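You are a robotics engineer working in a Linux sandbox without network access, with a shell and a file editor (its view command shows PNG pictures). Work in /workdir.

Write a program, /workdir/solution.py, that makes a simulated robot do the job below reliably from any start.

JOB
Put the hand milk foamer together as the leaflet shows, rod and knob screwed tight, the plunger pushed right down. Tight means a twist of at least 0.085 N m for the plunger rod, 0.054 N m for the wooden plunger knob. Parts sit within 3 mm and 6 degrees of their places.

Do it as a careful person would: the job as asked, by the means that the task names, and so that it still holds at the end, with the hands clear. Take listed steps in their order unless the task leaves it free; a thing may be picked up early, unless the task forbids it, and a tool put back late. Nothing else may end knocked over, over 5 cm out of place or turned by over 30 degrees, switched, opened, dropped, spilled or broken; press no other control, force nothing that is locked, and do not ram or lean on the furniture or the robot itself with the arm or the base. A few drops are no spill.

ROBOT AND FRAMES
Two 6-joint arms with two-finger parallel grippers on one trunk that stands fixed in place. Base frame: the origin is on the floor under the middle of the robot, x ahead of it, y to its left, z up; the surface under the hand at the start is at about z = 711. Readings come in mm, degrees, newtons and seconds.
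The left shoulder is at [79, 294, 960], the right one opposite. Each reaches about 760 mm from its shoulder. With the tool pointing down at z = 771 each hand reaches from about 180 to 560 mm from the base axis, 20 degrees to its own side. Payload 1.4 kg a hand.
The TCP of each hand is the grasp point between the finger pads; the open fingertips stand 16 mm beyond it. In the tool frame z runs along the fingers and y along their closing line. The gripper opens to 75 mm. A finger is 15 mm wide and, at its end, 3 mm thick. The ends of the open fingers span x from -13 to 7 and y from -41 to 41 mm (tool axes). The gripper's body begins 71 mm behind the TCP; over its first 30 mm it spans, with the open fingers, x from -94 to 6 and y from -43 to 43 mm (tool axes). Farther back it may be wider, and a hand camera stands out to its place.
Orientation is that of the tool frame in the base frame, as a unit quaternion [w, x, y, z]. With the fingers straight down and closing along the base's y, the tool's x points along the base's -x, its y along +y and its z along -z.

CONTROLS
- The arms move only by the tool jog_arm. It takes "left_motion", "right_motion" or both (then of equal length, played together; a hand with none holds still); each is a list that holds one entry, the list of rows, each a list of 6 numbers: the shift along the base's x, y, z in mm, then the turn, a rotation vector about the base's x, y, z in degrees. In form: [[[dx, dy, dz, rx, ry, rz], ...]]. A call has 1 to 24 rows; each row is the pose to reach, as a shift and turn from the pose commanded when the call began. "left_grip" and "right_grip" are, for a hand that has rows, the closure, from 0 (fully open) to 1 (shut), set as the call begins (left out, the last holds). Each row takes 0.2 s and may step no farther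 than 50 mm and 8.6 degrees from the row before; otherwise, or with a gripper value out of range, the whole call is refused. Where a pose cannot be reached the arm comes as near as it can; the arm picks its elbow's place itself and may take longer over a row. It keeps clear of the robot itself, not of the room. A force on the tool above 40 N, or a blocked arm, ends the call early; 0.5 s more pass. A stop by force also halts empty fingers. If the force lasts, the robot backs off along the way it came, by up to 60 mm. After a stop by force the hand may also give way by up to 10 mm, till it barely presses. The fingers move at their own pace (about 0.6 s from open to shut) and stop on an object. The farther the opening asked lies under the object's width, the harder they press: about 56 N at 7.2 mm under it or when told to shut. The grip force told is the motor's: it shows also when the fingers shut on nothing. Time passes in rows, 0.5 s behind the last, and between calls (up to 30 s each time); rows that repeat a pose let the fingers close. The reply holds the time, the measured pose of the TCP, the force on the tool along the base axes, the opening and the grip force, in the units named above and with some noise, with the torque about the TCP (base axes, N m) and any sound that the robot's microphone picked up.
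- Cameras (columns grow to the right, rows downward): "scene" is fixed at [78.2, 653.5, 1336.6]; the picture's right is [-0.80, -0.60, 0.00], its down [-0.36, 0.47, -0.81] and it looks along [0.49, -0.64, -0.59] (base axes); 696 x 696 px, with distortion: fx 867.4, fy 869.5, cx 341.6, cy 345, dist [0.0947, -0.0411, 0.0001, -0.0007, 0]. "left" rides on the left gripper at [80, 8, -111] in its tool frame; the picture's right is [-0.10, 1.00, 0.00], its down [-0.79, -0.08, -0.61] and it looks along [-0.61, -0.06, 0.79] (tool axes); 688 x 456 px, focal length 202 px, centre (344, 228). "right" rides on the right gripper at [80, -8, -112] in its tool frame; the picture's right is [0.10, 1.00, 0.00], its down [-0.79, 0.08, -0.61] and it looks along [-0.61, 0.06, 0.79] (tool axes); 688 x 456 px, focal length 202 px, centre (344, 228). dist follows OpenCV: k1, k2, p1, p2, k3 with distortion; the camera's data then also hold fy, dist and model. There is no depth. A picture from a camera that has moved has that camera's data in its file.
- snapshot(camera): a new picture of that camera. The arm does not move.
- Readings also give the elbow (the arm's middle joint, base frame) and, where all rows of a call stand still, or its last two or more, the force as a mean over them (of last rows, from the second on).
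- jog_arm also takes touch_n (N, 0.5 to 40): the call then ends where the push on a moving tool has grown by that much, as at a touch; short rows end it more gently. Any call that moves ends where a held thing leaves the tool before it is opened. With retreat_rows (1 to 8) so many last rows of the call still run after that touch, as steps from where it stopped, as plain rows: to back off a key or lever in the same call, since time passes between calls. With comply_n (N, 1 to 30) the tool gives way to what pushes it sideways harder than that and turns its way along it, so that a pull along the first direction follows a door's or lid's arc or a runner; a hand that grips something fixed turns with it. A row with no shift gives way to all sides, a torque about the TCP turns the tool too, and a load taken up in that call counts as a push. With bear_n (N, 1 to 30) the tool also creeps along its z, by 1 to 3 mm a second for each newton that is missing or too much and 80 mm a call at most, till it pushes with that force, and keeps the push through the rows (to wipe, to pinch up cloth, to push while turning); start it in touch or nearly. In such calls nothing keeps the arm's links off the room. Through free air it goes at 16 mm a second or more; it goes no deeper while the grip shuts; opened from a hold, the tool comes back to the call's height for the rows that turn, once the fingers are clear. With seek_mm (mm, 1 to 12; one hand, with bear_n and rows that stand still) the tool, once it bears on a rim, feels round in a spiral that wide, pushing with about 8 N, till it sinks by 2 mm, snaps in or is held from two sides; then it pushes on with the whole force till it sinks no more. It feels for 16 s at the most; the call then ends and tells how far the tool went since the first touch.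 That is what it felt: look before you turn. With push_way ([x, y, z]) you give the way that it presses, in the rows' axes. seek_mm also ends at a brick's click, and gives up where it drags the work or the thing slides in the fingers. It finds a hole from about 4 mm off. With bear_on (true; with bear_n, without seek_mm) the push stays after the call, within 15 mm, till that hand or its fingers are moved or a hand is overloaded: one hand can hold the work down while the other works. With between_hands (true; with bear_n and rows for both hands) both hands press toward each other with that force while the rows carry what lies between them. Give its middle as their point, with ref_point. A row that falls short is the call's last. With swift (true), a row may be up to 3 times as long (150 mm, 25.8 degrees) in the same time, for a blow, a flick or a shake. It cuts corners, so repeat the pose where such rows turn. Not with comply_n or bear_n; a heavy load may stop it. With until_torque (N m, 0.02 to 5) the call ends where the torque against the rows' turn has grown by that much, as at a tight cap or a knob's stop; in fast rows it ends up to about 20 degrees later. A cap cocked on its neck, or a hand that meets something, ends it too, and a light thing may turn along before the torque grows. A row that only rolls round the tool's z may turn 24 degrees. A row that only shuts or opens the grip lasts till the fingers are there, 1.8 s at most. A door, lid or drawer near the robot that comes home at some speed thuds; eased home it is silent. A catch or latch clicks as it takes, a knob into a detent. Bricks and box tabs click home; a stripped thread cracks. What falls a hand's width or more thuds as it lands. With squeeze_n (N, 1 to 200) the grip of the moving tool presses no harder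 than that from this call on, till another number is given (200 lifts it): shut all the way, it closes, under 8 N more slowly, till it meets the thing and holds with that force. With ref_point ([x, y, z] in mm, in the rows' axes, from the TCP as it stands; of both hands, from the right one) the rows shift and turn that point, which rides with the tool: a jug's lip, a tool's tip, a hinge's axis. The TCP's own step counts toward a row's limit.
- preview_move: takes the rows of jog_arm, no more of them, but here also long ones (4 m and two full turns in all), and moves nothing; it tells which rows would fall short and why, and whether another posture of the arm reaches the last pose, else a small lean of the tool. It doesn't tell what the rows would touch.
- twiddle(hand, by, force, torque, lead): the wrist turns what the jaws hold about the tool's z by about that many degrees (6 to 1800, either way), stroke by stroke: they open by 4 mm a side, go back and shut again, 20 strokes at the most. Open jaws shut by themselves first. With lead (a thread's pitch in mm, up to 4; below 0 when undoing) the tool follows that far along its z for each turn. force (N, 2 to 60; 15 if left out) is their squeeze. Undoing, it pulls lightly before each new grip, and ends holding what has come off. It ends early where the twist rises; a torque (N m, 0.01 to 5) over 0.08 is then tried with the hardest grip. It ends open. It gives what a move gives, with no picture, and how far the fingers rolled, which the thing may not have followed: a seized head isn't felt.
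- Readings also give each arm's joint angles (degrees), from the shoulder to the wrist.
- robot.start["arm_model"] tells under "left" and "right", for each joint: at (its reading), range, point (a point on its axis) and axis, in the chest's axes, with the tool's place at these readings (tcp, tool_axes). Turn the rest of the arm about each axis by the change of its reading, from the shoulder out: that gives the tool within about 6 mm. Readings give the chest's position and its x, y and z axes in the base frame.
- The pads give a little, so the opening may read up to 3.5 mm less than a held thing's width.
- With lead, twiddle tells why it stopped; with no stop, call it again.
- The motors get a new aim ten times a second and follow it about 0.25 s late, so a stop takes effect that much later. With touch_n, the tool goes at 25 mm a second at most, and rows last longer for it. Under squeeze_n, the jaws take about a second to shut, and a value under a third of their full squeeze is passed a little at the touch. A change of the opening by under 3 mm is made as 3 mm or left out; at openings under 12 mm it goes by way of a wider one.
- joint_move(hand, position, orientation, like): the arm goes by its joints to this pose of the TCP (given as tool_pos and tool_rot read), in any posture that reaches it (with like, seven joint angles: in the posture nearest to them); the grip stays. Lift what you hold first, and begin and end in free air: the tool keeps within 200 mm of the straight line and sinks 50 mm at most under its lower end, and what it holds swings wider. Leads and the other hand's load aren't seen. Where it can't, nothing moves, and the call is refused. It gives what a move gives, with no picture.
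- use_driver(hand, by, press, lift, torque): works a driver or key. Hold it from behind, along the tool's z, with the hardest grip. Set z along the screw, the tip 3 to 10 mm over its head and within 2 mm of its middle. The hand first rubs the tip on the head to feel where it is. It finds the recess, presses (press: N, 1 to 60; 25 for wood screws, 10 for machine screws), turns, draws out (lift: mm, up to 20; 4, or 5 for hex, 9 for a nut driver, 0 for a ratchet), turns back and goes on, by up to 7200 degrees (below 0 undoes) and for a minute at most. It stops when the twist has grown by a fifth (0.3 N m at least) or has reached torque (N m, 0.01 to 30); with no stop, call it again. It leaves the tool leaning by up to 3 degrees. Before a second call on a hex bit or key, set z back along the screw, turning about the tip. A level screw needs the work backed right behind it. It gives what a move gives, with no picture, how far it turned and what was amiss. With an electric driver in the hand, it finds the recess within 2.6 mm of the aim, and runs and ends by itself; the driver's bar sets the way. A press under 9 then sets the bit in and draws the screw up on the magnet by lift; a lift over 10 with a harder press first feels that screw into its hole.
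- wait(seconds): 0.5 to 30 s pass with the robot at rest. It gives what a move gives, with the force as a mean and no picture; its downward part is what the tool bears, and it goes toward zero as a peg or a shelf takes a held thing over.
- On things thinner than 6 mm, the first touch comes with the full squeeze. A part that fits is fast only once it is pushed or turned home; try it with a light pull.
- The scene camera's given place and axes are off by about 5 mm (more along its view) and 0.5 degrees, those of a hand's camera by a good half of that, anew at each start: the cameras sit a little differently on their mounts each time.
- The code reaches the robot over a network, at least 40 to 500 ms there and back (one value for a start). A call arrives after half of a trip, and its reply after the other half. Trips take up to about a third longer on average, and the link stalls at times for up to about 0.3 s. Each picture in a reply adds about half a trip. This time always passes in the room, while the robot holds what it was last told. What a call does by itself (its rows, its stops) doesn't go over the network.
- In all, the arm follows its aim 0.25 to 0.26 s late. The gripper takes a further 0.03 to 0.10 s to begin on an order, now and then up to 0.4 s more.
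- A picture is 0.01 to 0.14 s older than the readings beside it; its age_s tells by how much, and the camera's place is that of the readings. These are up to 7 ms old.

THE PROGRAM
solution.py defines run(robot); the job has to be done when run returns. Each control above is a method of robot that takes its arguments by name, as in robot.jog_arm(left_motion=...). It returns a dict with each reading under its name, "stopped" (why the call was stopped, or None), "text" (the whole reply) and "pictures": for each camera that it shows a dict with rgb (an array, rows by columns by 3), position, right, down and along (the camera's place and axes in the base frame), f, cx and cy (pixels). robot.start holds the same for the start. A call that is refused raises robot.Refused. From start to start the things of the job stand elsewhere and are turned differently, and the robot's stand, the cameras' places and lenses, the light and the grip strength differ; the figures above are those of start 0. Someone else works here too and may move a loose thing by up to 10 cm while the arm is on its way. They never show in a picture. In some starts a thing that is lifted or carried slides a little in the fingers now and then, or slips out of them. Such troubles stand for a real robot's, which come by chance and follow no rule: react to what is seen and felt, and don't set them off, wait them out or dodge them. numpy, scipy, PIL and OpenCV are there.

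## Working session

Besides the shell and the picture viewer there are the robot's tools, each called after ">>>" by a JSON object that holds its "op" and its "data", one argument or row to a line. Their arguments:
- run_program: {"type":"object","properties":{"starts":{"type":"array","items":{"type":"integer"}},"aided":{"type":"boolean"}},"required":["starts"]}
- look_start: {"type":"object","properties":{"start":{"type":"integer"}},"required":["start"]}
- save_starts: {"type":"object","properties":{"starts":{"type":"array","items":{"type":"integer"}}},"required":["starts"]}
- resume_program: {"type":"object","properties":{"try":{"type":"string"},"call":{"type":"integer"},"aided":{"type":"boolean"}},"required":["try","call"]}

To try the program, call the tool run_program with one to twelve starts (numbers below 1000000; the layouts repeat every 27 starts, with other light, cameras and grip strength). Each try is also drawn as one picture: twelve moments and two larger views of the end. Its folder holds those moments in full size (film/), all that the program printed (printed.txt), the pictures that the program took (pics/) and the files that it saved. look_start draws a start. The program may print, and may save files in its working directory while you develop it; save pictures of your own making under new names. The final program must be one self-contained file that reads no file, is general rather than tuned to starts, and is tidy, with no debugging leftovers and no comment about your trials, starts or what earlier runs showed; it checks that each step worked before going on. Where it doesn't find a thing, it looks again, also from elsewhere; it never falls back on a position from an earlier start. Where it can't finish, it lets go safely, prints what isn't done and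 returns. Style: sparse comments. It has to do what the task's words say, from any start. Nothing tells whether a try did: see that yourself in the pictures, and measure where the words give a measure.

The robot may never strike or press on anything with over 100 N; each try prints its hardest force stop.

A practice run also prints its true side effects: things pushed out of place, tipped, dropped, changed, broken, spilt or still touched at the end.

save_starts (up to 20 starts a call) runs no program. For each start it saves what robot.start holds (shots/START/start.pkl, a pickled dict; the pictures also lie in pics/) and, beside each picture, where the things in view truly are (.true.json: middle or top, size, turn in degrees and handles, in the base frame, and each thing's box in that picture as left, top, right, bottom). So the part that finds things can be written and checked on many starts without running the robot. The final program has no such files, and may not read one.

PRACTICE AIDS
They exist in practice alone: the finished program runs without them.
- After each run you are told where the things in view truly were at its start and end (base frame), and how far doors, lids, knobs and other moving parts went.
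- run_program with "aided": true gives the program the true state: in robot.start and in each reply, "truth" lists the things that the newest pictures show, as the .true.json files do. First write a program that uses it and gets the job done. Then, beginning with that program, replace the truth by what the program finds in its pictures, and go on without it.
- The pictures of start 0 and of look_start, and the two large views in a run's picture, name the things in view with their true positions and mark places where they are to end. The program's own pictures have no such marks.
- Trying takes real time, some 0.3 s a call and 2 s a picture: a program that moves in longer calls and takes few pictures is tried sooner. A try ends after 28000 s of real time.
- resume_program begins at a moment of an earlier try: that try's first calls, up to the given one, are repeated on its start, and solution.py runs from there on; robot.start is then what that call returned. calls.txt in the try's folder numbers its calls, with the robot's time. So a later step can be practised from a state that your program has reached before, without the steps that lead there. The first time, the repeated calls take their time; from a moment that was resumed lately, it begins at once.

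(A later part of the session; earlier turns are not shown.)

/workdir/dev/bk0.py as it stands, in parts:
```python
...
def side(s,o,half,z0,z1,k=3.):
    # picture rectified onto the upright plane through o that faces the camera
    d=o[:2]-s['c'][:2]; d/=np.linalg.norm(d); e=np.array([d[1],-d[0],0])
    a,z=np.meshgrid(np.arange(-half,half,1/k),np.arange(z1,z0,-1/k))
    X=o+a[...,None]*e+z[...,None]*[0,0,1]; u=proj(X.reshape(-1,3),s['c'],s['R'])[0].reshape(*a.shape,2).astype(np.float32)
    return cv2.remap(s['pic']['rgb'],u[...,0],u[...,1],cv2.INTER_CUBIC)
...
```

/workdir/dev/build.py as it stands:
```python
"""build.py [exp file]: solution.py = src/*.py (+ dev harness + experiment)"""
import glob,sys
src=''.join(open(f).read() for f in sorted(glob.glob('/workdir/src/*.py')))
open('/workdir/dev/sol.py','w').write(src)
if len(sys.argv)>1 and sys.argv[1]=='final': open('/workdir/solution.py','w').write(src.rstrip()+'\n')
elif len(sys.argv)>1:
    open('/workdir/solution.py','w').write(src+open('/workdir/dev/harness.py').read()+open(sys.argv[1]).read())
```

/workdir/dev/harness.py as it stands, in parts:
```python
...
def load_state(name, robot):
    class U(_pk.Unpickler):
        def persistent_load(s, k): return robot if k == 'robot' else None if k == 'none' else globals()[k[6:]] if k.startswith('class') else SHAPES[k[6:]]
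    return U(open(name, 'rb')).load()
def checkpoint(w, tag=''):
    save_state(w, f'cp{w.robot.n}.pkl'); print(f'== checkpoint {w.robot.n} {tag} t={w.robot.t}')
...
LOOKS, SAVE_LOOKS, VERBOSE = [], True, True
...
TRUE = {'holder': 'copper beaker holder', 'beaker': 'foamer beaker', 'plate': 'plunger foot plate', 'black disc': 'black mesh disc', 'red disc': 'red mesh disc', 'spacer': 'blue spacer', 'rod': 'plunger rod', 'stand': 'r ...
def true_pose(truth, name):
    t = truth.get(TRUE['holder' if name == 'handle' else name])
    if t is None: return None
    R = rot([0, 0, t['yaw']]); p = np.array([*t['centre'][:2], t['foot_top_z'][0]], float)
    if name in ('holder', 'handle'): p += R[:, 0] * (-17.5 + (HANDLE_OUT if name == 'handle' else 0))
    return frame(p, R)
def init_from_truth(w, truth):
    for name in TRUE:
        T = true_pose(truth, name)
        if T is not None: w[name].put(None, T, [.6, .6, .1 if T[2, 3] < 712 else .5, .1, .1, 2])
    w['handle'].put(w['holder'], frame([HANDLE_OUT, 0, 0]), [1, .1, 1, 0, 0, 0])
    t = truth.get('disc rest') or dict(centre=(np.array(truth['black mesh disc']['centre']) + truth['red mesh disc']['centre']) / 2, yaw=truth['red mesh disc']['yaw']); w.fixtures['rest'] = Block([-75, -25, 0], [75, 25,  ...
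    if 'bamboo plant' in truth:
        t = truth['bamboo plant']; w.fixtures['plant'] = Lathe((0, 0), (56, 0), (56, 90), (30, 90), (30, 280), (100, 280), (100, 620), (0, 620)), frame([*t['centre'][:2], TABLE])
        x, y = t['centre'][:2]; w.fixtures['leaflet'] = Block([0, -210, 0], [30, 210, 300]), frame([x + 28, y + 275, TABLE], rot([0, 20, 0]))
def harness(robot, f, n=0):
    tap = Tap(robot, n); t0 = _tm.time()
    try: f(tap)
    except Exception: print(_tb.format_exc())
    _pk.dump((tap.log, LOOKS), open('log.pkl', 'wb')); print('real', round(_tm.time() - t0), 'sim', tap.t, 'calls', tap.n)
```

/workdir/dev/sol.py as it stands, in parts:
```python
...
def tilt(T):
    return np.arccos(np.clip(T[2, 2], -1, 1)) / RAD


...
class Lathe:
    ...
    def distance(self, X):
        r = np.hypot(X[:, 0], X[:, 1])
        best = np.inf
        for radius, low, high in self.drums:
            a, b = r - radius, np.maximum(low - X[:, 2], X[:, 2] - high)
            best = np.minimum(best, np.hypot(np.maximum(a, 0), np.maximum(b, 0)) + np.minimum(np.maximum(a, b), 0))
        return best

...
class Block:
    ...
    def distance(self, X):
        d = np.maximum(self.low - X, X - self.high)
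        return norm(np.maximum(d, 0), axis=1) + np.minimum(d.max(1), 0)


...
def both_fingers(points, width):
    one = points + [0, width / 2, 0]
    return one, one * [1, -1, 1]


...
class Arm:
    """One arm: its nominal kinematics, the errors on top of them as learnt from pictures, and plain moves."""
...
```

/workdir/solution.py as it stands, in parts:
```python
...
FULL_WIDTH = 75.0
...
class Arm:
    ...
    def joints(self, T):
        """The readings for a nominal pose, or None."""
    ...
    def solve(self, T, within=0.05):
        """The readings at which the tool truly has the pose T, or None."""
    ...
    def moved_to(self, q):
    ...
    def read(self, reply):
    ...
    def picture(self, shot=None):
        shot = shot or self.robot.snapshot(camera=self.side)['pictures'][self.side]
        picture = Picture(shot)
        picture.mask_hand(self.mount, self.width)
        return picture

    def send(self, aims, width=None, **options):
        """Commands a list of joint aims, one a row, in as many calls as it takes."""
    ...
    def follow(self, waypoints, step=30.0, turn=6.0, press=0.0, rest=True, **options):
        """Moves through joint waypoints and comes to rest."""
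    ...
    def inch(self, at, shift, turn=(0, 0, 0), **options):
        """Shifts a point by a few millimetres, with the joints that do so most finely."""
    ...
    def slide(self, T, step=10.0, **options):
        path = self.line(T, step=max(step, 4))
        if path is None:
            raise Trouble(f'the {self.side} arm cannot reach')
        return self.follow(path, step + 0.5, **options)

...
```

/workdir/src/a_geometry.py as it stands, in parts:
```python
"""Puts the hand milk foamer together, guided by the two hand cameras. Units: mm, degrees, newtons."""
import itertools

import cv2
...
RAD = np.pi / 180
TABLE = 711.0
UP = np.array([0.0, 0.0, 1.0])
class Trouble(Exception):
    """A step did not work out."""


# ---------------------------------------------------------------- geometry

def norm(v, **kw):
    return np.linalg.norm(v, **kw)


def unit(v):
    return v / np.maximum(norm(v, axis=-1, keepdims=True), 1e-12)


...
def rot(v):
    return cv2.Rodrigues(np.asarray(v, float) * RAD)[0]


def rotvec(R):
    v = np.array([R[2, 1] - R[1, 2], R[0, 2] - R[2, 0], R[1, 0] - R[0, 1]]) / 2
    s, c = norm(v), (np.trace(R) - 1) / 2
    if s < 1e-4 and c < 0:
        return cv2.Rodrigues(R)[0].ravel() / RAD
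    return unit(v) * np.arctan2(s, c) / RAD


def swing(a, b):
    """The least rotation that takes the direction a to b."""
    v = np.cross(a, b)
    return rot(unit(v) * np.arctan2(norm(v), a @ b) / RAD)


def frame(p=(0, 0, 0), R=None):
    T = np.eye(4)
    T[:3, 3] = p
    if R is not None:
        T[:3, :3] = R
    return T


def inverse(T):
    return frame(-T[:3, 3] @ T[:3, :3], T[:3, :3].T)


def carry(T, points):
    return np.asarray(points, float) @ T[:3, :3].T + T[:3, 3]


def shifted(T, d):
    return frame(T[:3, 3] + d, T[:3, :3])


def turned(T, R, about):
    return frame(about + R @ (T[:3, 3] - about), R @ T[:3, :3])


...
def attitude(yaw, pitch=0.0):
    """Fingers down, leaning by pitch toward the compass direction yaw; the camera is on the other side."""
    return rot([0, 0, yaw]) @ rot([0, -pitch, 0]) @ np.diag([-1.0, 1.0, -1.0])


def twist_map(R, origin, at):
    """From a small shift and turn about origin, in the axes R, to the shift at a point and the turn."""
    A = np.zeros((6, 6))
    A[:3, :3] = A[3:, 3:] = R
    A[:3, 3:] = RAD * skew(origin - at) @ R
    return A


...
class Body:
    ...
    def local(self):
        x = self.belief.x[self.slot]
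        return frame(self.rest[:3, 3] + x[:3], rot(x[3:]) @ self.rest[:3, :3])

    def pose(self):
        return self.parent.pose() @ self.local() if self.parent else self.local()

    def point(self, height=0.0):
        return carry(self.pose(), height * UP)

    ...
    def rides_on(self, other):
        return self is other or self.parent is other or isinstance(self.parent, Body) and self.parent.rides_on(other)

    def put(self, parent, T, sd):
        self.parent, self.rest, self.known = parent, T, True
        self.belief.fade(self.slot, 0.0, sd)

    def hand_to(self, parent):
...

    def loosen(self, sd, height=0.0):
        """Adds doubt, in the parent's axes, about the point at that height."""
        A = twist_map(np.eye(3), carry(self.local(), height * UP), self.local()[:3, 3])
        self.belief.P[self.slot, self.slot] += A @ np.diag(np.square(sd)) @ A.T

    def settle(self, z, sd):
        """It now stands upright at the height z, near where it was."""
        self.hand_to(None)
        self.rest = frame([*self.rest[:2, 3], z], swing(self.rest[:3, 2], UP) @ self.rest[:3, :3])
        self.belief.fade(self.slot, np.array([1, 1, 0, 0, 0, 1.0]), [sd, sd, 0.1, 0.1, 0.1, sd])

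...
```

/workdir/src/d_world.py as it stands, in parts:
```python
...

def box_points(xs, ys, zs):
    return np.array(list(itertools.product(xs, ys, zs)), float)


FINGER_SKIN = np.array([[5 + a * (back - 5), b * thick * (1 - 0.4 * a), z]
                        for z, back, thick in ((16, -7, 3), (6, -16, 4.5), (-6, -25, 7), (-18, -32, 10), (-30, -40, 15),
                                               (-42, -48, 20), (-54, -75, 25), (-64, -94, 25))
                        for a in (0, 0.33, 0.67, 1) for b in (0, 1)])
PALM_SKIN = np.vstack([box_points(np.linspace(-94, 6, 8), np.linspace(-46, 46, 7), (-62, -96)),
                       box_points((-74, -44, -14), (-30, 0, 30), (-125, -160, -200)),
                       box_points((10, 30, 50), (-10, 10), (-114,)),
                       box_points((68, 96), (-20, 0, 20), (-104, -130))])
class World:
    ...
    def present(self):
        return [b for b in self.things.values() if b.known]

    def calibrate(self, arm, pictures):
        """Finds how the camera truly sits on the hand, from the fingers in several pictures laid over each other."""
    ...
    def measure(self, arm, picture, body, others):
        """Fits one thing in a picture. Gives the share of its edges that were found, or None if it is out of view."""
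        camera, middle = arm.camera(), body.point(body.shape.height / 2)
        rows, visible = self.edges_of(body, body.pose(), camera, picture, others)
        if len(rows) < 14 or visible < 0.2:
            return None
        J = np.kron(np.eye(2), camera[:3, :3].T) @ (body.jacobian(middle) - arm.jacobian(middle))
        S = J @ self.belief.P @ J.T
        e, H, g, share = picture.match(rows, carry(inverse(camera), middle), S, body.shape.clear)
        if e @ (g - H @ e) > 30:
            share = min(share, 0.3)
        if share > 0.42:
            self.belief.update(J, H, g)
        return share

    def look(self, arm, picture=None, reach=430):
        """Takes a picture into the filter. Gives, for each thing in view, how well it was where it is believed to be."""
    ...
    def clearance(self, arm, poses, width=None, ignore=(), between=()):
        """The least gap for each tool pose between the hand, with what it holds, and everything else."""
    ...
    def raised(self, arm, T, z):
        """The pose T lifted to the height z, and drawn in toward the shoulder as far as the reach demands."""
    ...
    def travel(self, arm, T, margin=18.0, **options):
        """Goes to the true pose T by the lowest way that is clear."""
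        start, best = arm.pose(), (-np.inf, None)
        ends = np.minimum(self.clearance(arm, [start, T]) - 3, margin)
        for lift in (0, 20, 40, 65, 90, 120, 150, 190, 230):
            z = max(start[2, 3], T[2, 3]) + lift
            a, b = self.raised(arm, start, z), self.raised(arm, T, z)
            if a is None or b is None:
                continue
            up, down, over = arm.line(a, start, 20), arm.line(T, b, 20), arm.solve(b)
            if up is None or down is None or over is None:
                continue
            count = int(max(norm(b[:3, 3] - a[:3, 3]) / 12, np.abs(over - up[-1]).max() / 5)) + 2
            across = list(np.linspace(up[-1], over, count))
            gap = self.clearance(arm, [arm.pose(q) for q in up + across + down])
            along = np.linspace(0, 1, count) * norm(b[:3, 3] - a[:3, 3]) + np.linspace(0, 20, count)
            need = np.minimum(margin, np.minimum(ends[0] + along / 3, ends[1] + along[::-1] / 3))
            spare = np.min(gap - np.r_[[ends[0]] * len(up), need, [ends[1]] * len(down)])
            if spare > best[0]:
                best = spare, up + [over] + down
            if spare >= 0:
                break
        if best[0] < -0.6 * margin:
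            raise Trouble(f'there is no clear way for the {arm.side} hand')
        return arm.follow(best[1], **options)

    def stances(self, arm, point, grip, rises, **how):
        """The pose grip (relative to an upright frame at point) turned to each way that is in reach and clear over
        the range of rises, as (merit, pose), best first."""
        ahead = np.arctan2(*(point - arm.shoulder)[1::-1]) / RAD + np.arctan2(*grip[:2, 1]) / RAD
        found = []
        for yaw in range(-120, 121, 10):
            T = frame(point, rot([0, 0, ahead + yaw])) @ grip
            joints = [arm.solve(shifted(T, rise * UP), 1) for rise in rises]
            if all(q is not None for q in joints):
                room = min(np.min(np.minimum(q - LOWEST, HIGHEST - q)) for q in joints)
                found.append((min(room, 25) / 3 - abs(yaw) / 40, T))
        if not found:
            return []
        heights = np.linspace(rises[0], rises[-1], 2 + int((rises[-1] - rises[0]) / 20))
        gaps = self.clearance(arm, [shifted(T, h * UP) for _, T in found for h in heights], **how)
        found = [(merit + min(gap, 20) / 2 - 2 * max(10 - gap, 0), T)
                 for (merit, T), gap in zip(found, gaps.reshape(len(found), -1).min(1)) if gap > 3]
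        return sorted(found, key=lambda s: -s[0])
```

```bash
cd /workdir; ls runs/018_start8/pics/*left.png | xargs -n1 basename | tr '\n' ' '; python3 - <<'EOF'
import cv2,numpy as np,glob
fs=sorted(glob.glob('runs/018_start8/pics/*_left.png'))
pick=[f for f in fs if int(f.split('/')[-1][:3]) in range(76,108)]
ims=[cv2.imread(f)[::-1,::-1] for f in (pick[0],pick[2],pick[-3],pick[-1])]
im=np.vstack([np.hstack(ims[:2]),np.hstack(ims[2:])]); cv2.imwrite('view/a.png',(255*(im/255.)**.7).astype(np.uint8))
EOF
```

```text
000_left.png 002_left.png 005_left.png 007_left.png 021_left.png 022_left.png 023_left.png 026_left.png 028_left.png 033_left.png 037_left.png 041_left.png 043_left.png 047_left.png 049_left.png 052_left.png 055_left.png 058_left.png 059_left.png 061_left.png 064_left.png 069_left.png 072_left.png 076_left.png 078_left.png 085_left.png 087_left.png 089_left.png 093_left.png 096_left.png 098_left.png 101_left.png 105_left.png 107_left.png 110_left.png 113_left.png 115_left.png 118_left.png 121_left.png 124_left.png 126_left.png 128_left.png 132_left.png 135_left.png 137_left.png 143_left.png 
```

View /workdir/view/a.png

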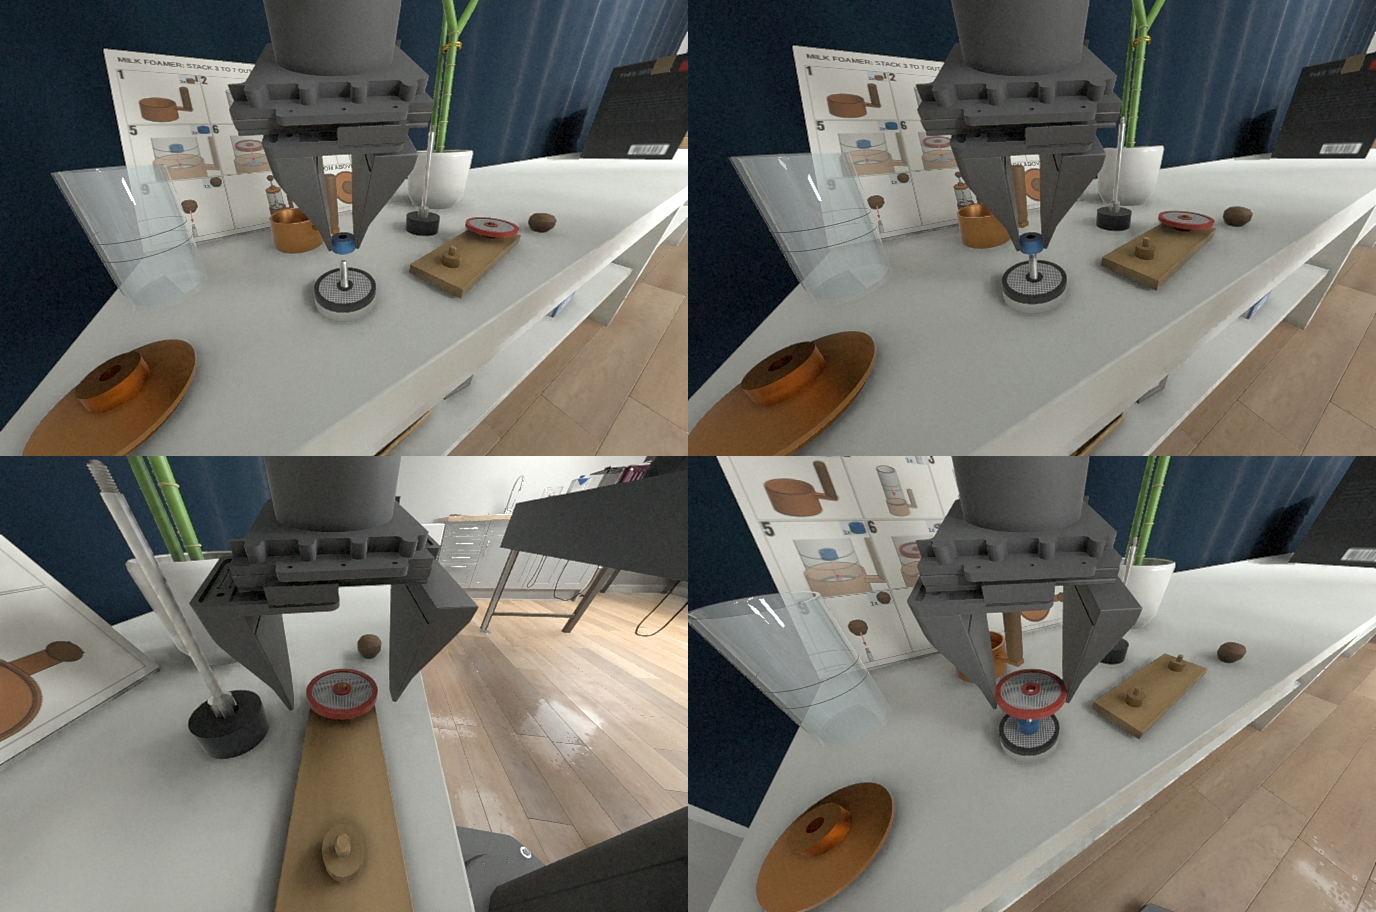

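```bash
cd /workdir; cat > src/f_handling.py <<'EOF'
# ---------------------------------------------------------------- picking up, fitting and putting down

# Where a thing is gripped: the part, the height of the fingers' lowest corner on it, and its width there.
HOLDS = {
    'holder': (('holder', 12, 67.5), ('handle', 62, 16.6)),
    'beaker': (('beaker', 85, 60),),
    'plate': (('plate', 1.2, 52),),
    'black disc': (('black disc', -5, 52),),
    'spacer': (('spacer', 1.2, 17.8),),
    'red disc': (('red disc', -5, 52),),
    'rod': (('rod', 100, 6.2),),
    'lid': (('lid', 15.5, 22),),
    'knob': (('knob', 5, 26.7),),
}
Way = collections.namedtuple('Way', 'merit arm pitch part low width pose')


def hold(low, pitch):
    """The tool's pose on an upright thing, with the fingers' lowest corner at the height low."""
    across = pitch / 7.5 - 1
    drop = max((edge - across) * np.sin(pitch * RAD) for edge in (6.5, -5.9))
    return frame((low + drop) * UP, attitude(0, pitch)) @ inverse(frame([across, 0, 16]))


def opened(width, by=22):
    return min(FULL_WIDTH, width + by)


class Hands:
    def __init__(self, world, finder):
        self.world, self.finder = world, finder
        self.way = None

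    def group(self, body):
        return [b for b in self.world.present() if b.rides_on(body)]

    def ways(self, body):
        """All ways to grip a thing where it stands, best first."""
        w, found = self.world, []
        for name, low, width in HOLDS['rod' if w['rod'].rides_on(body) else body.name]:
            part = w[name]
            low = max(low, TABLE + 1.2 - part.point()[2])
            for arm, pitch in itertools.product(w.arms, (0, 15, 30, 45)):
                for merit, T in w.stances(arm, part.point(), hold(low, pitch), (0, 45), width=opened(width),
                                          between=self.group(part) if name == 'plate' else [part]):
                    if name != 'holder' or abs(T[:3, 1] @ unit(w['handle'].point() - part.point())) < 0.7:
                        found.append(Way(merit - pitch / 8, arm, pitch, part, low, width, T))
        return sorted(found, key=lambda way: -way.merit)

    def choose(self, body, goal, rises, ignore):
        """The best way to grip a thing that is to go to the point goal."""
        rated = {}
        for way in self.ways(body):
            if (way.arm, way.pitch, way.part) not in rated:
                there = self.world.stances(way.arm, goal, shifted(way.pose, -body.point()), rises,
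                                           width=opened(way.width, 16), ignore=ignore + self.group(body))
                rated[way.arm, way.pitch, way.part] = way._replace(merit=way.merit + (there[0][0] if there else -30))
        if not rated:
            raise Trouble(f'no hand can get at the {body.name}')
        return max(rated.values(), key=lambda way: way.merit)

    def take(self, body, way):
        w, arm, part = self.world, way.arm, way.part
        grip = shifted(way.pose, -part.point())
        w.make_room(arm)
        w.travel(arm, shifted(way.pose, 45 * UP), width=opened(way.width))
        for rise in (16, 0):
            self.finder.confirm(arm, part)
            if norm(part.point() + grip[:3, 3] - way.pose[:3, 3]) > 12:
                raise Moved(body.name)
            arm.slide(shifted(grip, part.point() + rise * UP), 10 if rise else 6)
        for _ in range(4):
            self.finder.confirm(arm, part)
            miss = part.point() + grip[:3, 3] - arm.pose()[:3, 3]
            if norm(miss * [1, 1, 1.4]) < 1.7:
                break
            arm.inch(arm.pose()[:3, 3], miss)
        arm.grip(0, squeeze_n=45 if part.name == 'rod' else 30)
        if not -4.5 < arm.width - way.width < 2.5:
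            self.open_and_rise(arm, opened(way.width))
            body.loosen([5, 5, 0, 0, 0, 0])
            raise Trouble(f'the fingers missed the {body.name}')
        self.way = way
        body.hand_to(arm)
        self.loosen_in_hand(body, 1.0)
        arm.slide(shifted(arm.pose(), 24 * UP), 6)
        if w['stand'].known and norm(w['stand'].point() - body.point()) < 40:
            w['stand'].loosen([3, 3, 0, 0, 0, 0])
        self.check_grip(body)

    def loosen_in_hand(self, body, amount):
        pivot = carry(inverse(body.pose()), self.way.part.point(self.way.low + 6))
        body.loosen(amount * np.array([1.5, 1.5, 1.5, 1.5, 2, 1]), pivot)

    def check_grip(self, body):
        """Looks how the thing lies in the fingers, or finds that it has gone."""
        arm = self.way.arm
        for amount in (0, 2, 4):
            self.loosen_in_hand(body, amount)
            seen = self.world.look(arm)
            if arm.width < self.way.width - 4.5:
                break
            if max(seen.get(b.name, 0) for b in self.group(body)) > FOUND:
                return seen
        else:
            return seen
        self.way = None
        body.hand_to(None)
        self.finder.forget(body)
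        raise Trouble(f'the {body.name} slipped out of the fingers')

    def upright(self, body):
        """The tool's pose, relative to the foot of what it holds, that stands that thing upright."""
        return shifted(turned(self.way.arm.pose(), swing(body.pose()[:3, 2], UP), body.point()), -body.point())

    def bring(self, body, goal, rises, ignore):
        """Carries the held thing to the highest of the rises over goal; False if that is out of reach."""
        arm = self.way.arm
        stances = self.world.stances(arm, goal, self.upright(body), rises, ignore=ignore, width=opened(self.way.width, 16))
        if stances:
            self.world.travel(arm, shifted(stances[0][1], rises[-1] * UP))
            self.loosen_in_hand(body, 0.5)
            self.check_grip(body)
        return bool(stances)

    def open_and_rise(self, arm, width, rise=45):
        arm.grip(width, squeeze_n=200)
        arm.slide(self.world.raised(arm, arm.pose(), arm.pose()[2, 3] + rise))

    def let_go(self):
        way, self.way = self.way, None
        self.open_and_rise(way.arm, opened(way.width, 16))

    def set_down(self, body, spots):
        """Stands the held thing on the first of these spots that is in reach."""
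        arm = self.way.arm
        if not any(self.bring(body, spot, (0, 22), []) for spot in spots):
            raise Trouble(f'there is no room to put the {body.name} down')
        arm.slide(shifted(self.upright(body), [*body.point()[:2], TABLE + 4]), 5)
        self.check_grip(body)
        arm.inch(body.point(), (TABLE - 1 - body.point()[2]) * UP, learn=False)
        body.settle(TABLE, 1.5)
        self.let_go()
        self.finder.confirm(arm, body)

    def over(self, body, target, height):
        """The tool's pose that holds a thing on the target's axis at that height."""
        T = turned(self.way.arm.pose(), swing(body.pose()[:3, 2], target.pose()[:3, 2]), body.point())
        return shifted(T, target.point(height) - body.point())

    def hover(self, body, target, height, aside, within):
        arm = self.way.arm
        for _ in range(8):
            miss = target.point(height) + aside - body.point()
            lean = rotvec(swing(body.pose()[:3, 2], target.pose()[:3, 2]))
            if norm(miss[:2]) < within and abs(miss[2]) < 1 and norm(lean) < 1.5:
                return
            if norm(miss) > 5 or norm(lean) > 2.5:
                arm.slide(shifted(self.over(body, target, height + 1), aside), 4)
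                self.check_grip(body)
            else:
                arm.inch(body.point(), miss, lean)

    def watch(self, body, target, dragged=1.0):
        """Looks at a held thing that has touched its target. Gives the height of its foot on the target."""
        target.root().loosen([dragged, dragged, 0, 0, 0, 0])
        self.loosen_in_hand(body, 0.15)
        self.check_grip(body)
        return carry(inverse(target.pose()), body.point())[2]

    def enter(self, body, target, mouth, play, sink):
        """Lowers the held thing onto the target's mouth, at one point after another, till it sinks in."""
        arm = self.way.arm
        for k in range(14):
            aside = 0.55 * play * np.sqrt(k) * np.array([np.cos(2.4 * k), np.sin(2.4 * k), 0])
            self.hover(body, target, mouth + 2, aside, 0.45 * play)
            self.check_grip(body)
            self.hover(body, target, mouth + 2, aside, 0.45 * play)
            arm.inch(body.point(), (target.point(mouth - 4) - body.point()) * UP, learn=False)
            depth = mouth - self.watch(body, target)
            if 0.3 < depth < sink or depth < sink and arm.force[2] < 1:
                arm.inch(body.point(), -4 * UP, learn=False)
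                depth = mouth - self.watch(body, target)
            if depth > sink:
                return
            arm.inch(body.point(), 4 * UP, learn=False)
            self.watch(body, target, 0.5)
        raise Trouble(f'the {body.name} does not go on the {target.name}')

    def lower(self, body, target, height):
        """Slides the held thing along the target's axis down to that height."""
        arm = self.way.arm
        now = carry(inverse(target.pose()), body.point())[2]
        for _ in range(4 + int((now - height) / 30)):
            if now < height + 1.5:
                return
            arm.slide(self.over(body, target, max(height, now - 35)), 4)
            now = self.watch(body, target, 1.5)
        raise Trouble(f'the {body.name} sticks on the {target.name}')

    def arc(self, arm, about, angle, start, step):
        count = int(abs(angle) / step) + 1
        path = [arm.solve(turned(start, rot(UP * angle * k / count), about)) for k in range(1, count + 1)]
        return list(itertools.takewhile(lambda q: q is not None, path))

    def sweep(self, part, low, pitches, width):
        """The widest clear sweep round a part, as (angle, arm, the grip at its start)."""
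        w, best = self.world, (0, None, None)
        for arm, pitch in itertools.product(w.arms, pitches):
            ahead = np.arctan2(*(part.point() - arm.shoulder)[1::-1]) / RAD
            grips = [frame(R=rot([0, 0, ahead + yaw])) @ hold(low, pitch) for yaw in range(105, -106, -15)]
            poses = [shifted(grip, part.point()) for grip in grips]
            gaps = w.clearance(arm, poses, width, between=[part])
            run = 0
            for grip, T, gap in zip(grips[::-1], poses[::-1], gaps[::-1]):
                fine = gap > 6 and all(arm.solve(shifted(T, d), 1) is not None for d in (
                    20 * UP + 6 * unit((T[:3, 3] - arm.shoulder) * [1, 1, 0]), -6 * UP))
                run = run + 1 if fine else 0
                if 15 * (run - 1) > best[0]:
                    best = 15 * (run - 1), arm, grip
        if best[0] < 30:
            raise Trouble(f'there is no room to turn the {part.name}')
        return best

    def strokes(self, part, low, width, pitches, most=210):
        """Goes to a part; then, for each force sent in, turns it once clockwise while pressing it down that hard.

        Yields the angle turned so far and the twist at the end of the last stroke."""
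        w, gape = self.world, opened(width, 20)
        angle, arm, grip = self.sweep(part, low, pitches, gape)
        angle, total, twist = min(angle, most), 0, 0.0
        w.make_room(arm)
        w.travel(arm, shifted(grip, part.point() + 18 * UP), width=gape)
        while True:
            self.finder.confirm(arm, part)
            arm.slide(shifted(grip, part.point()), 6)
            press = yield total, twist
            arm.grip(0, squeeze_n=200)
            if not -4.5 < arm.width - width < 2.5:
                self.open_and_rise(arm, gape)
                raise Trouble(f'the fingers missed the {part.name}')
            axis = carry(arm.pose(), carry(inverse(arm.pose()), part.point(low + 8)) * [1, 0, 1])
            arm.lean(0, press)
            idle = arm.torque[2]
            swift = angle > 100
            arm.follow(self.arc(arm, axis, -angle, arm.pose(), 11 if swift else 5.5), turn=13, press=press, rest=False,
                       swift=swift)
            total, twist = total + angle, arm.torque[2]
            arm.lean(press, 0)
            arm.grip(gape)
            arm.follow(self.arc(arm, axis, angle, arm.pose(), 14), turn=16, swift=True)
            part.root().loosen([2.5, 2.5, 0, 0, 0, 0])
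            part.loosen([0, 0, 0.7, 0, 0, 0])


EOF
python3 - <<'EOF'
import re
p='/workdir/src/a_geometry.py'; s=open(p).read()
s=s.replace("import itertools\n","import collections\nimport itertools\n")
s=s.replace('''    """A step did not work out."""
''','''    """A step did not work out."""


class Moved(Trouble):
    """A thing has turned up in another place."""
''')
s=s.replace('''    def loosen(self, sd, height=0.0):
        """Adds doubt, in the parent's axes, about the point at that height."""
        A = twist_map(np.eye(3), carry(self.local(), height * UP), self.local()[:3, 3])''','''    def loosen(self, sd, pivot=(0, 0, 0)):
        """Adds doubt, in the parent's axes, about a point of the thing."""
        A = twist_map(np.eye(3), carry(self.local(), pivot), self.local()[:3, 3])''')
s=s.replace('''    def put(self, parent, T, sd):''','''    def root(self):
        return self.parent.root() if isinstance(self.parent, Body) else self

    def put(self, parent, T, sd):''')
open(p,'w').write(s)
p='/workdir/src/d_world.py'; s=open(p).read()
s=s.replace("        if share > 0.42:\n","        if share > FOUND:\n")
s=s.replace("def box_points(xs, ys, zs):","FOUND = 0.42\n\n\ndef box_points(xs, ys, zs):")
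s=s.replace('''    def stances(self, arm, point, grip, rises, **how):''','''    def park(self, arm):
        T = frame([290, 380 * arm.sign, 960], attitude(0, 10))
        if norm(arm.pose()[:3, 3] - T[:3, 3]) > 30:
            self.travel(arm, T)

    def make_room(self, arm):
        self.park(self.right if arm is self.left else self.left)

    def stances(self, arm, point, grip, rises, **how):''')
s=s.replace('''        found = []
        for yaw in range(-120, 121, 10):''','''        found = []
        for yaw in range(-120, 121, 10) if norm(point - arm.shoulder) < 800 else ():''')
open(p,'w').write(s)
p='/workdir/dev/harness.py'; s=open(p).read()
s=s.replace("[75, 25, 17]","[75, 25, 12]")
s=s.replace('''def harness(robot''','''class TrueFinder:
    def __init__(s, w): s.world = w
    def survey(s):
        w = s.world
        for arm in w.arms:
            pics = [arm.picture(w.robot.start['pictures'][arm.side])]; g = arm.sign
            for p, yaw, pit in (([400, 230 * g, 960], -15 * g, 25), ([380, 170 * g, 960], -45 * g, 10), ([380, 300 * g, 960], 20 * g, 30)):
                arm.follow([arm.joints(frame(p, attitude(yaw, pit)))]); pics.append(arm.picture())
            w.calibrate(arm, pics)
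            if g > 0: init_from_truth(w, w.robot.truth)
            for p in pics[1:]: arm.moved_to(p.q); w.look(arm, p)
            w.park(arm)
        t = w.robot.truth['bamboo plant']['centre']; w.front, w.left_end = t[0] - 260, t[1] + 497
    def forget(s, b): b.known = False
    def find(s, b):
        if not b.known:
            w = s.world; w.left.picture(); t = w.robot.truth[TRUE[b.name]]; print('  find', t); b.put(None, true_pose(w.robot.truth, b.name), [2, 2, .1, .1, .1, 2])
    def confirm(s, arm, b):
        w = s.world; root = b.root()
        for k in range(2):
            seen = w.look(arm)
            if max(seen.get(x.name, 0) for x in w.present() if x.rides_on(root)) > FOUND: return
            T = true_pose(w.robot.truth, root.name); d = norm(T[:3, 3] - root.point()); print('  refind', b.name, T[:3, 3], 'by', round(d, 1), seen)
            if d > 8: root.put(None, T, [2, 2, .1, .1, .1, 2]); raise Moved(b.name)
            root.loosen([3, 3, 0, 0, 0, 0])
def tr(w, *names):
    return ' | '.join(f"{n} {w.robot.truth[TRUE[n]]['centre'][:2]} y{w.robot.truth[TRUE[n]]['yaw']:.0f} z{w.robot.truth[TRUE[n]]['foot_top_z']} t{w.robot.truth[TRUE[n]].get('tilt')}" for n in names)
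def harness(robot''')
open(p,'w').write(s)
EOF
cat > dev/x13.py <<'EOF'
def exp(robot):
    global VERBOSE; VERBOSE=False
    w=load_state('/workdir/runs/023_start8/cp391.pkl',robot); L=w.left; P=w['plate']; D=w['rod']
    w.fixtures['rest'][0].high[2]=12
    H=Hands(w,TrueFinder(w)); L.slide(shifted(L.pose(),60*UP))
    print('sweep',H.sweep(D,12,(-20,),34)[0])
    s=H.strokes(D,12,14,(-20,),75); next(s); w.look(L); print(tr(w,'rod','plate'),carry(inverse(L.pose()),D.point(20)),L.q)
    for F in (12,20,26,32):
        print(F,s.send(F),tr(w,'rod','plate'),robot.t); checkpoint(w)
        for n,name,kw,r in robot.log[-9:]:
            if name=='jog_arm': print('   ',n,r['left_wrist_force'],r['left_torque'],r['left_gripper_width'])
    w.travel(L,frame([330,250,960],attitude(0,10))); w.look(L); checkpoint(w,'tight')
def run(robot): harness(robot,exp,391)
EOF
python3 dev/build.py dev/x13.py; python3 -c "import ast;ast.parse(open('solution.py').read())"
```

```text
(no output)
```

>>> {"op": "resume_program", "data": {
  "try": "023_start8",
  "call": 391,
  "aided": true
}}

```text
start 8: the program ran to its end; ended at 686 s after 5 calls; force stops 0; side effects: hf rod is still touched; picture: runs/024_start8/film.png
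truly, at the start (base frame, mm): copper beaker holder middle [520.0, 152.0, 758.0], turned -153.0 degrees; foamer beaker middle [501.0, 298.0, 768.0], turned -171.0 degrees; plunger foot plate middle [407.0, 156.0, 729.0], turned -41.0 degrees; black mesh disc middle [383.0, 54.0, 735.0], turned -80.0 degrees; blue spacer middle [469.0, 58.0, 716.0], turned 48.0 degrees; red mesh disc middle [400.0, -37.0, 735.0], turned -80.0 degrees; copper foamer lid middle [391.0, 293.0, 724.0], turned 114.0 degrees; plunger rod middle [475.0, -7.0, 783.0], turned -82.0 degrees; wooden plunger knob middle [386.0, -133.0, 723.0], turned 153.0 degrees; disc rest middle [391.0, 9.0, 726.0], turned -80.0 degrees; pebble middle [524.0, -142.0, 798.0], turned 42.0 degrees; pebble middle [538.0, -100.0, 797.0], turned -4.0 degrees; bamboo plant middle [580.0, -137.0, 1018.0], turned -80.0 degrees; rod stand middle [475.0, -7.0, 722.0], turned -82.0 degrees; pebble middle [538.0, -160.0, 797.0], turned -70.0 degrees; pebble middle [560.0, -93.0, 798.0], turned -12.0 degrees
truly, at the end (base frame, mm): copper beaker holder middle [520.0, 152.0, 758.0], turned -153.0 degrees; foamer beaker middle [501.0, 298.0, 768.0], turned -171.0 degrees; plunger foot plate middle [421.0, 152.0, 736.0], turned -52.0 degrees; black mesh disc middle [418.0, 153.0, 730.0], turned 58.0 degrees; blue spacer middle [421.0, 152.0, 737.0], turned 10.0 degrees; red mesh disc middle [423.0, 153.0, 744.0], turned -37.0 degrees; copper foamer lid middle [391.0, 293.0, 724.0], turned 114.0 degrees; plunger rod middle [446.0, 155.0, 809.0], turned -76.0 degrees; wooden plunger knob middle [386.0, -133.0, 723.0], turned 153.0 degrees; disc rest middle [391.0, 9.0, 726.0], turned -80.0 degrees; rod stand middle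 [471.0, -5.0, 722.0], turned -83.0 degrees; pebble middle [538.0, -100.0, 797.0], turned -4.0 degrees; leaflet middle [704.0, 138.0, 844.0], turned -90.0 degrees; pebble middle [560.0, -93.0, 798.0], turned -12.0 degrees; pebble middle [582.0, -100.0, 798.0], turned -73.0 degrees; bamboo plant middle [580.0, -137.0, 1018.0], turned -80.0 degrees
sweep 45
  refind rod [421. 152. 707.] by 8.9 {'lid': np.float64(0.8877551020408163), 'holder': np.float64(0.7772511848341233), 'red disc': np.float64(0.28688524590163933), 'plate': np.float64(0.2619047619047619), 'handle': np.float64(0.5533980582524272), 'rod': np.float64(0.0794979079497908), 'beaker': np.float64(0.7671232876712328)}
Traceback (most recent call last):
  File "solution.py", line 1272, in harness
    try: f(tap)
         ~^^^^^
  File "solution.py", line 1281, in exp
    s=H.strokes(D,12,14,(-20,),75); next(s); w.look(L); print(tr(w,'rod','plate'),carry(inverse(L.pose()),D.point(20)),L.q)
                                    ~~~~^^^
  File "solution.py", line 1157, in strokes
    self.finder.confirm(arm, part)
    ~~~~~~~~~~~~~~~~~~~^^^^^^^^^^^
  File "solution.py", line 1266, in confirm
    if d > 8: root.put(None, T, [2, 2, .1, .1, .1, 2]); raise Moved(b.name)
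                                                        ^^^^^^^^^^^^^^^^^^^
<run_path>.Moved: rod

real 20 sim 685.4 calls 396
```

```bash
cd /workdir; ls runs/024_start8/film runs/024_start8/pics; python3 - <<'EOF'
import cv2,numpy as np,glob
fs=sorted(glob.glob('runs/024_start8/film/*'))
ims=[cv2.imread(f) for f in fs]; print(ims[0].shape)
p=cv2.imread(sorted(glob.glob('runs/024_start8/pics/*left.png'))[-1])[::-1,::-1]
h=ims[0].shape[0]; p=cv2.resize(p,(int(688*h/456),h))
im=np.hstack([ims[-1],p]); cv2.imwrite('view/a.png',(255*(im/255.)**.7).astype(np.uint8))
EOF
```

```text
runs/024_start8/film:
00_606s.png
01_606s.png
02_641s.png
03_641s.png
04_641s.png
05_641s.png
06_675s.png
07_675s.png
08_675s.png
09_675s.png
10_686s.png
11_686s.png

runs/024_start8/pics:
445_left.json
445_left.png
451_left.json
451_left.png
(400, 640, 3)
```

View /workdir/view/a.png

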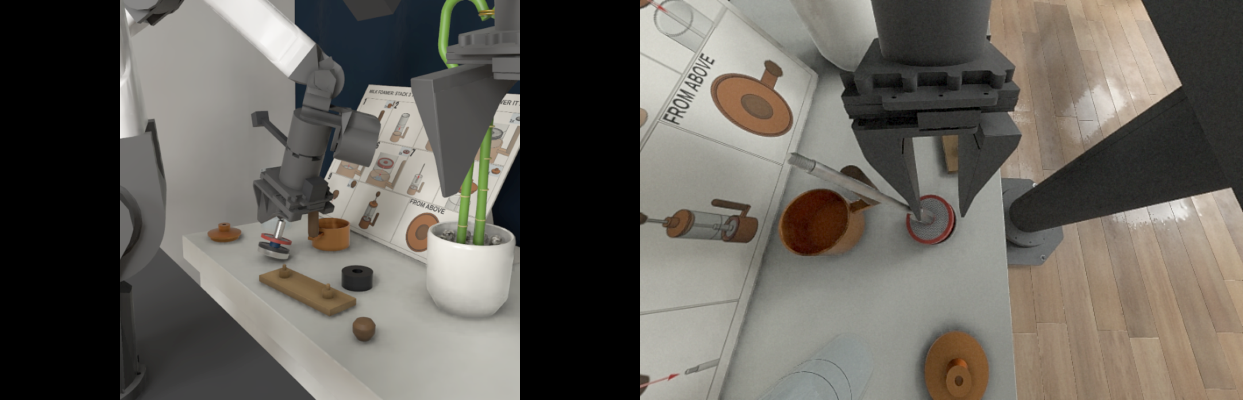

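```bash
cd /workdir; cat > src/g_job.py <<'EOF'
# ---------------------------------------------------------------- the job

# What goes on what: the target, the heights of its mouth and of the seat, the play, and how far a part sinks once in.
FITS = {
    'beaker': ('holder', 40, 3, 1.6, 3.0),
    'black disc': ('plate', 37, 8.7, 1.0, 1.8),
    'spacer': ('plate', 37, 13.7, 1.0, 1.8),
    'red disc': ('plate', 37, 23.7, 1.0, 1.8),
    'rod': ('plate', 37, 35, 1.0, 0.7),
    'plate': ('beaker', 115, 3, 1.6, 3.0),
    'lid': ('rod', 133, 75.6, 1.0, 1.8),
    'knob': ('rod', 133, 131, 1.0, 0.7),
}
REACH = {0: 440, 15: 490, 30: 550, 45: 610}


class Job:
    def __init__(self, robot, finder):
        self.world = World(robot)
        self.finder = finder(self.world)
        self.hands = Hands(self.world, self.finder)

    def free_spots(self, body):
        """Places on the table where a thing fits, its present one first, and the gap that each leaves round it."""
        w, radius = self.world, body.shape.radius
        xs = np.arange(w.front + max(radius, 20) + 10, 560, 12)
        spots = box_points(xs, np.arange(w.left_end - max(radius, 20) - 12, -340, -12), [TABLE])
        spots = np.vstack([[*body.point()[:2], TABLE], spots])
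        solids = [(b.shape, b.pose()) for b in w.present() if not b.rides_on(body)] + list(w.fixtures.values())
        gap = np.min([shape.distance(carry(inverse(T), spots + h * UP)) for shape, T in solids for h in (5, 25, 60)], 0)
        return spots, gap - radius

    @staticmethod
    def best_spots(spots, merit):
        chosen = []
        for i in np.argsort(-merit):
            if merit[i] > -np.inf and len(chosen) < 12 and all(norm(spots[i] - other) > 25 for other in chosen):
                chosen.append(spots[i])
        return chosen

    def shoulder_distances(self, spots):
        return np.array([norm((spots - arm.shoulder)[:, :2], axis=1) for arm in self.world.arms])

    def work_spots(self, body, height, guests, later):
        """Where to build on a thing: under a hand that can turn there, within reach of the guests that go on it, and
        not in the way to these or to the things taken later."""
        w = self.world
        spots, gap = self.free_spots(body)
        far = self.shoulder_distances(spots)
        near = far.min(0)
        merit = np.minimum(gap, 45) / 3 - np.maximum(near - 400, 0) / 6 - np.maximum(330 - near, 0) / 6
        merit[0] += 10
        merit[(gap < 10) | (near > 470)] = -np.inf
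        for other in w.present():
            if not other.rides_on(body) and other.root().name in FITS['beaker'][:1]:
                merit -= np.maximum(150 - norm((spots - other.point())[:, :2], axis=1), 0) / 8
        keep = np.flatnonzero(merit > -np.inf)
        hand = np.vstack([PALM_SKIN[::2], *both_fingers(FINGER_SKIN[::3], 60)])
        for name in guests + later:
            best = np.full(len(keep), -25.0)
            for way in self.hands.ways(w[name])[:60] if w[name].known else ():
                X = carry(way.pose, hand)
                room = np.maximum(norm(X[:, None, :2] - spots[keep, :2], axis=2) - body.shape.radius,
                                  X[:, 2:] - TABLE - height).min(0)
                relay = name in guests and far[w.arms.index(way.arm), keep] > REACH[way.pitch]
                best = np.maximum(best, way.merit - 1.2 * np.maximum(25 - room, 0) - 12 * relay)
            merit[keep] += best
        return self.best_spots(spots, merit)

    def relay_spots(self, body):
        spots, gap = self.free_spots(body)
        merit = np.minimum(gap, 50) - self.shoulder_distances(spots).max(0) / 2
        return self.best_spots(spots, np.where(gap > 15, merit, -np.inf))

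    def station(self, name, height, guests, later):
        """Puts a thing where it can be built on."""
        body, hands = self.world[name], self.hands
        self.finder.find(body)
        spots = self.work_spots(body, height, guests, later)
        if not spots:
            raise Trouble(f'there is no room to build on the {name}')
        if not hands.way:
            if norm(spots[0] - body.point()) < 5:
                return
            hands.take(body, hands.choose(body, spots[0], (0, 22), []))
        hands.set_down(body, spots + self.relay_spots(body))
        if self.shoulder_distances(body.point()[None]).min() > 475:
            raise Trouble(f'the {name} is still too far away')

    def fetch(self, body, goal, rises, ignore):
        """Brings a thing over goal, by way of the table where no one grip will do."""
        hands = self.hands
        for _ in range(3):
            if not hands.way:
                self.finder.find(body)
                hands.take(body, hands.choose(body, goal, rises, ignore))
            if hands.bring(body, goal, rises, ignore):
                return
            hands.set_down(body, self.relay_spots(body))
        raise Trouble(f'the {body.name} cannot be brought to its place')

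    def fit(self, name):
        w, hands = self.world, self.hands
        body, (target, mouth, seat, play, sink) = w[name], FITS[name]
        target = w[target]
        mates = [b for b in hands.group(target.root()) if b.name != 'handle']
        self.fetch(body, target.point(mouth), (seat - mouth, 18), mates)
        arm = hands.way.arm
        self.finder.confirm(arm, target)
        hands.enter(body, target, mouth, play, sink)
        if mouth - seat > 5:
            hands.lower(body, target, seat + 2.5)
        body.put(target, frame(seat * UP), [0.4 * play, 0.4 * play, 0.6, 0.2, 0.2, 1])
        hands.let_go()
        target.root().loosen([1, 1, 0, 0, 0, 0])
        self.finder.confirm(arm, body)

    def screw_rod(self):
        rod = self.world['rod']
        strokes = self.hands.strokes(rod, 84, 6.2, (0, 15))
        turned_by, _ = next(strokes)
        while turned_by < 6.6 * 360:
            turned_by, _ = strokes.send(7)

    def tighten_rod(self):
        rod = self.world['rod']
        strokes = self.hands.strokes(rod, 12, 14, (-20,), 75)
        next(strokes)
        for _ in range(8):
            if strokes.send(24)[1] > 0.13:
                return
        raise Trouble('the rod does not get tight')

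    def screw_knob(self):
        knob = self.world['knob']
        strokes = self.hands.strokes(knob, 5, 26.7, (0, 15))
        turned_by, _ = next(strokes)
        while turned_by < 6.6 * 360:
            turned_by, _ = strokes.send(7)

    def steps(self):
        stack = ['black disc', 'spacer', 'red disc', 'rod']
        return [
            ('finding the parts', self.finder.survey),
            ('setting out the holder', self.station, 'holder', 120, ['beaker', 'lid', 'knob'], ['plate'] + stack),
            ('the beaker in the holder', self.fit, 'beaker'),
            ('setting out the foot plate', self.station, 'plate', 40, stack, []),
            *((f'the {name} on the stud', self.fit, name) for name in stack),
            ('screwing the rod on', self.screw_rod),
            ('tightening the rod', self.tighten_rod),
            ('the plunger in the beaker', self.fit, 'plate'),
            ('the lid over the rod', self.fit, 'lid'),
            ('the knob on the rod', self.fit, 'knob'),
            ('screwing the knob tight', self.screw_knob),
        ]
EOF
python3 - <<'EOF'
p='/workdir/src/d_world.py'; s=open(p).read()
s=s.replace('''            if spare > best[0]:
                best = spare, up + [over] + down
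''','''            if spare > best[0] and gap.min() > min(5, *ends):
                best = spare, up + [over] + down
''')
s=s.replace("        if best[0] < -0.6 * margin:\n","        if best[1] is None:\n")
open(p,'w').write(s)
p='/workdir/src/f_handling.py'; s=open(p).read()
s=s.replace('''                if 15 * (run - 1) > best[0]:
''','''                above = shifted(T, (part.shape.height - low + 15) * UP)
                if 15 * (run - 1) > best[0] and arm.solve(above, 1) is not None:
''')
open(p,'w').write(s)
EOF
cat > dev/fake.py <<'EOF'
"""offline planning test with an ideal robot: python3 dev/fake.py 0,1,2 [v]"""
import sys,pickle,json,glob,time,os,subprocess
os.chdir('/workdir'); src=''.join(open(f).read() for f in sorted(glob.glob('src/*.py')))+open('dev/harness.py').read()
exec(compile(src,'sol','exec'))
V=len(sys.argv)>2
def truth_of(s):
    t={}
    for k in (s+27,s):
        for f in glob.glob(f'shots/{k}/pics/*.true.json'):
            j=json.load(open(f)); j=j['things'] if isinstance(j,dict) else j
            for x in j: t[x['name']]=x
    return t
class R:
    def __init__(s,n): s.start=pickle.load(open(f'shots/{n}/start.pkl','rb')); s.truth=truth_of(n); s.n=0; s.t=0
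def follow(s,way,*a,**k):
    if 'width' in k: s.width=k['width']
    s.q=way[-1]
def inch(s,at,shift,turn=(0,0,0),**k):
    q=s.solve(shifted(s.pose(),shift))
    if q is None: raise Trouble('inch')
    s.q=q
def grip(s,width,**k):
    if width>0: s.width=width; return
    w=JOB.world; p=carry(s.pose(),[0,0,12]); b=min(w.present(),key=lambda b:(b.shape.distance(carry(inverse(b.pose()),p[None]))[0]+30*(b.name!='plate' and b.parent is w['plate'] and b.name!='rod')))
    s.width={'rod':6.2 if p[2]-b.point()[2]>40 else 14}.get(b.name) or {x[0]:x[2] for v in HOLDS.values() for x in v}[b.name]
Arm.follow,Arm.inch,Arm.grip,Arm.lean=follow,inch,grip,lambda *a,**k:0
World.look=lambda s,arm,*a,**k:{b.name:1. for b in s.present()}
class F(TrueFinder):
    def survey(s):
        w=s.world; t=w.robot.truth
        if 'bamboo plant' not in t: t['bamboo plant']=dict(centre=PLANT[N%27])
        init_from_truth(w,t)
        for a in w.arms: w.park(a); a.torque=np.array([0,0,.2])
        t=t['bamboo plant']['centre']; w.front,w.left_end=t[0]-260,t[1]+497
PLANT={20:(630,-187),25:(680,-137),26:(680,-187)}
_take,_down,_sweep,_bring=Hands.take,Hands.set_down,Hands.sweep,Hands.bring
def take(s,b,way): OUT.append(f'{b.name[:3]}{"H" if way.part.name=="handle" else ""}:{way.arm.side[0].upper()}{way.pitch}/{way.merit:.0f}'); _take(s,b,way)
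def down(s,b,spots): _down(s,b,spots); OUT.append('>(%d,%d)'%tuple(b.point()[:2]))
def sweep(s,*a): r=_sweep(s,*a); OUT.append(f'~{r[1].side[0]}{r[0]}p{tilt(r[2])-180:.0f}'); return r
Hands.take,Hands.set_down,Hands.sweep=take,down,sweep
for N in (range(27) if sys.argv[1]=='all' else eval('['+sys.argv[1]+']')):
    OUT=[]; t0=time.time(); JOB=Job(R(N),F)
    try:
        for label,f,*a in JOB.steps(): f(*a)
        for a in JOB.world.arms: JOB.world.park(a)
    except Trouble as e:
        OUT.append(f'FAIL {label}: {e}')
        if V: print(_tb.format_exc())
    print(N,' '.join(OUT),f'[{time.time()-t0:.0f}s]',flush=True)
EOF
python3 dev/fake.py 8,1 v
```

```text
Traceback (most recent call last):
  File "/workdir/dev/fake.py", line 44, in <module>
    for label,f,*a in JOB.steps(): f(*a)
                                   ~^^^^
  File "sol", line 1285, in fit
  File "sol", line 1274, in fetch
  File "/workdir/dev/fake.py", line 37, in take
    def take(s,b,way): OUT.append(f'{b.name[:3]}{"H" if way.part.name=="handle" else ""}:{way.arm.side[0].upper()}{way.pitch}/{way.merit:.0f}'); _take(s,b,way)
                                                                                                                                                 ~~~~~^^^^^^^^^
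  File "sol", line 988, in take
  File "sol", line 892, in travel
Trouble: there is no clear way for the right hand

8 holH:L30/33 >(363,-225) bea:L45/31 bla:L0/32 spa:L0/35 red:L15/30 rod:L30/33 ~l210p0 ~l210p-20 pla:R45/30 FAIL the plunger in the beaker: there is no clear way for the right hand [18s]
1 holH:R45/31 >(463,-337) bea:L30/-15 >(460,-33) bea:R15/34 pla:L15/33 >(455,162) bla:R45/25 spa:L0/36 red:R45/23 rod:R45/30 ~l210p0 ~l45p-20 pla:R45/31 lid:L0/-13 >(460,1) lid:R15/35 kno:R0/17 ~r210p-0 [18s]
```

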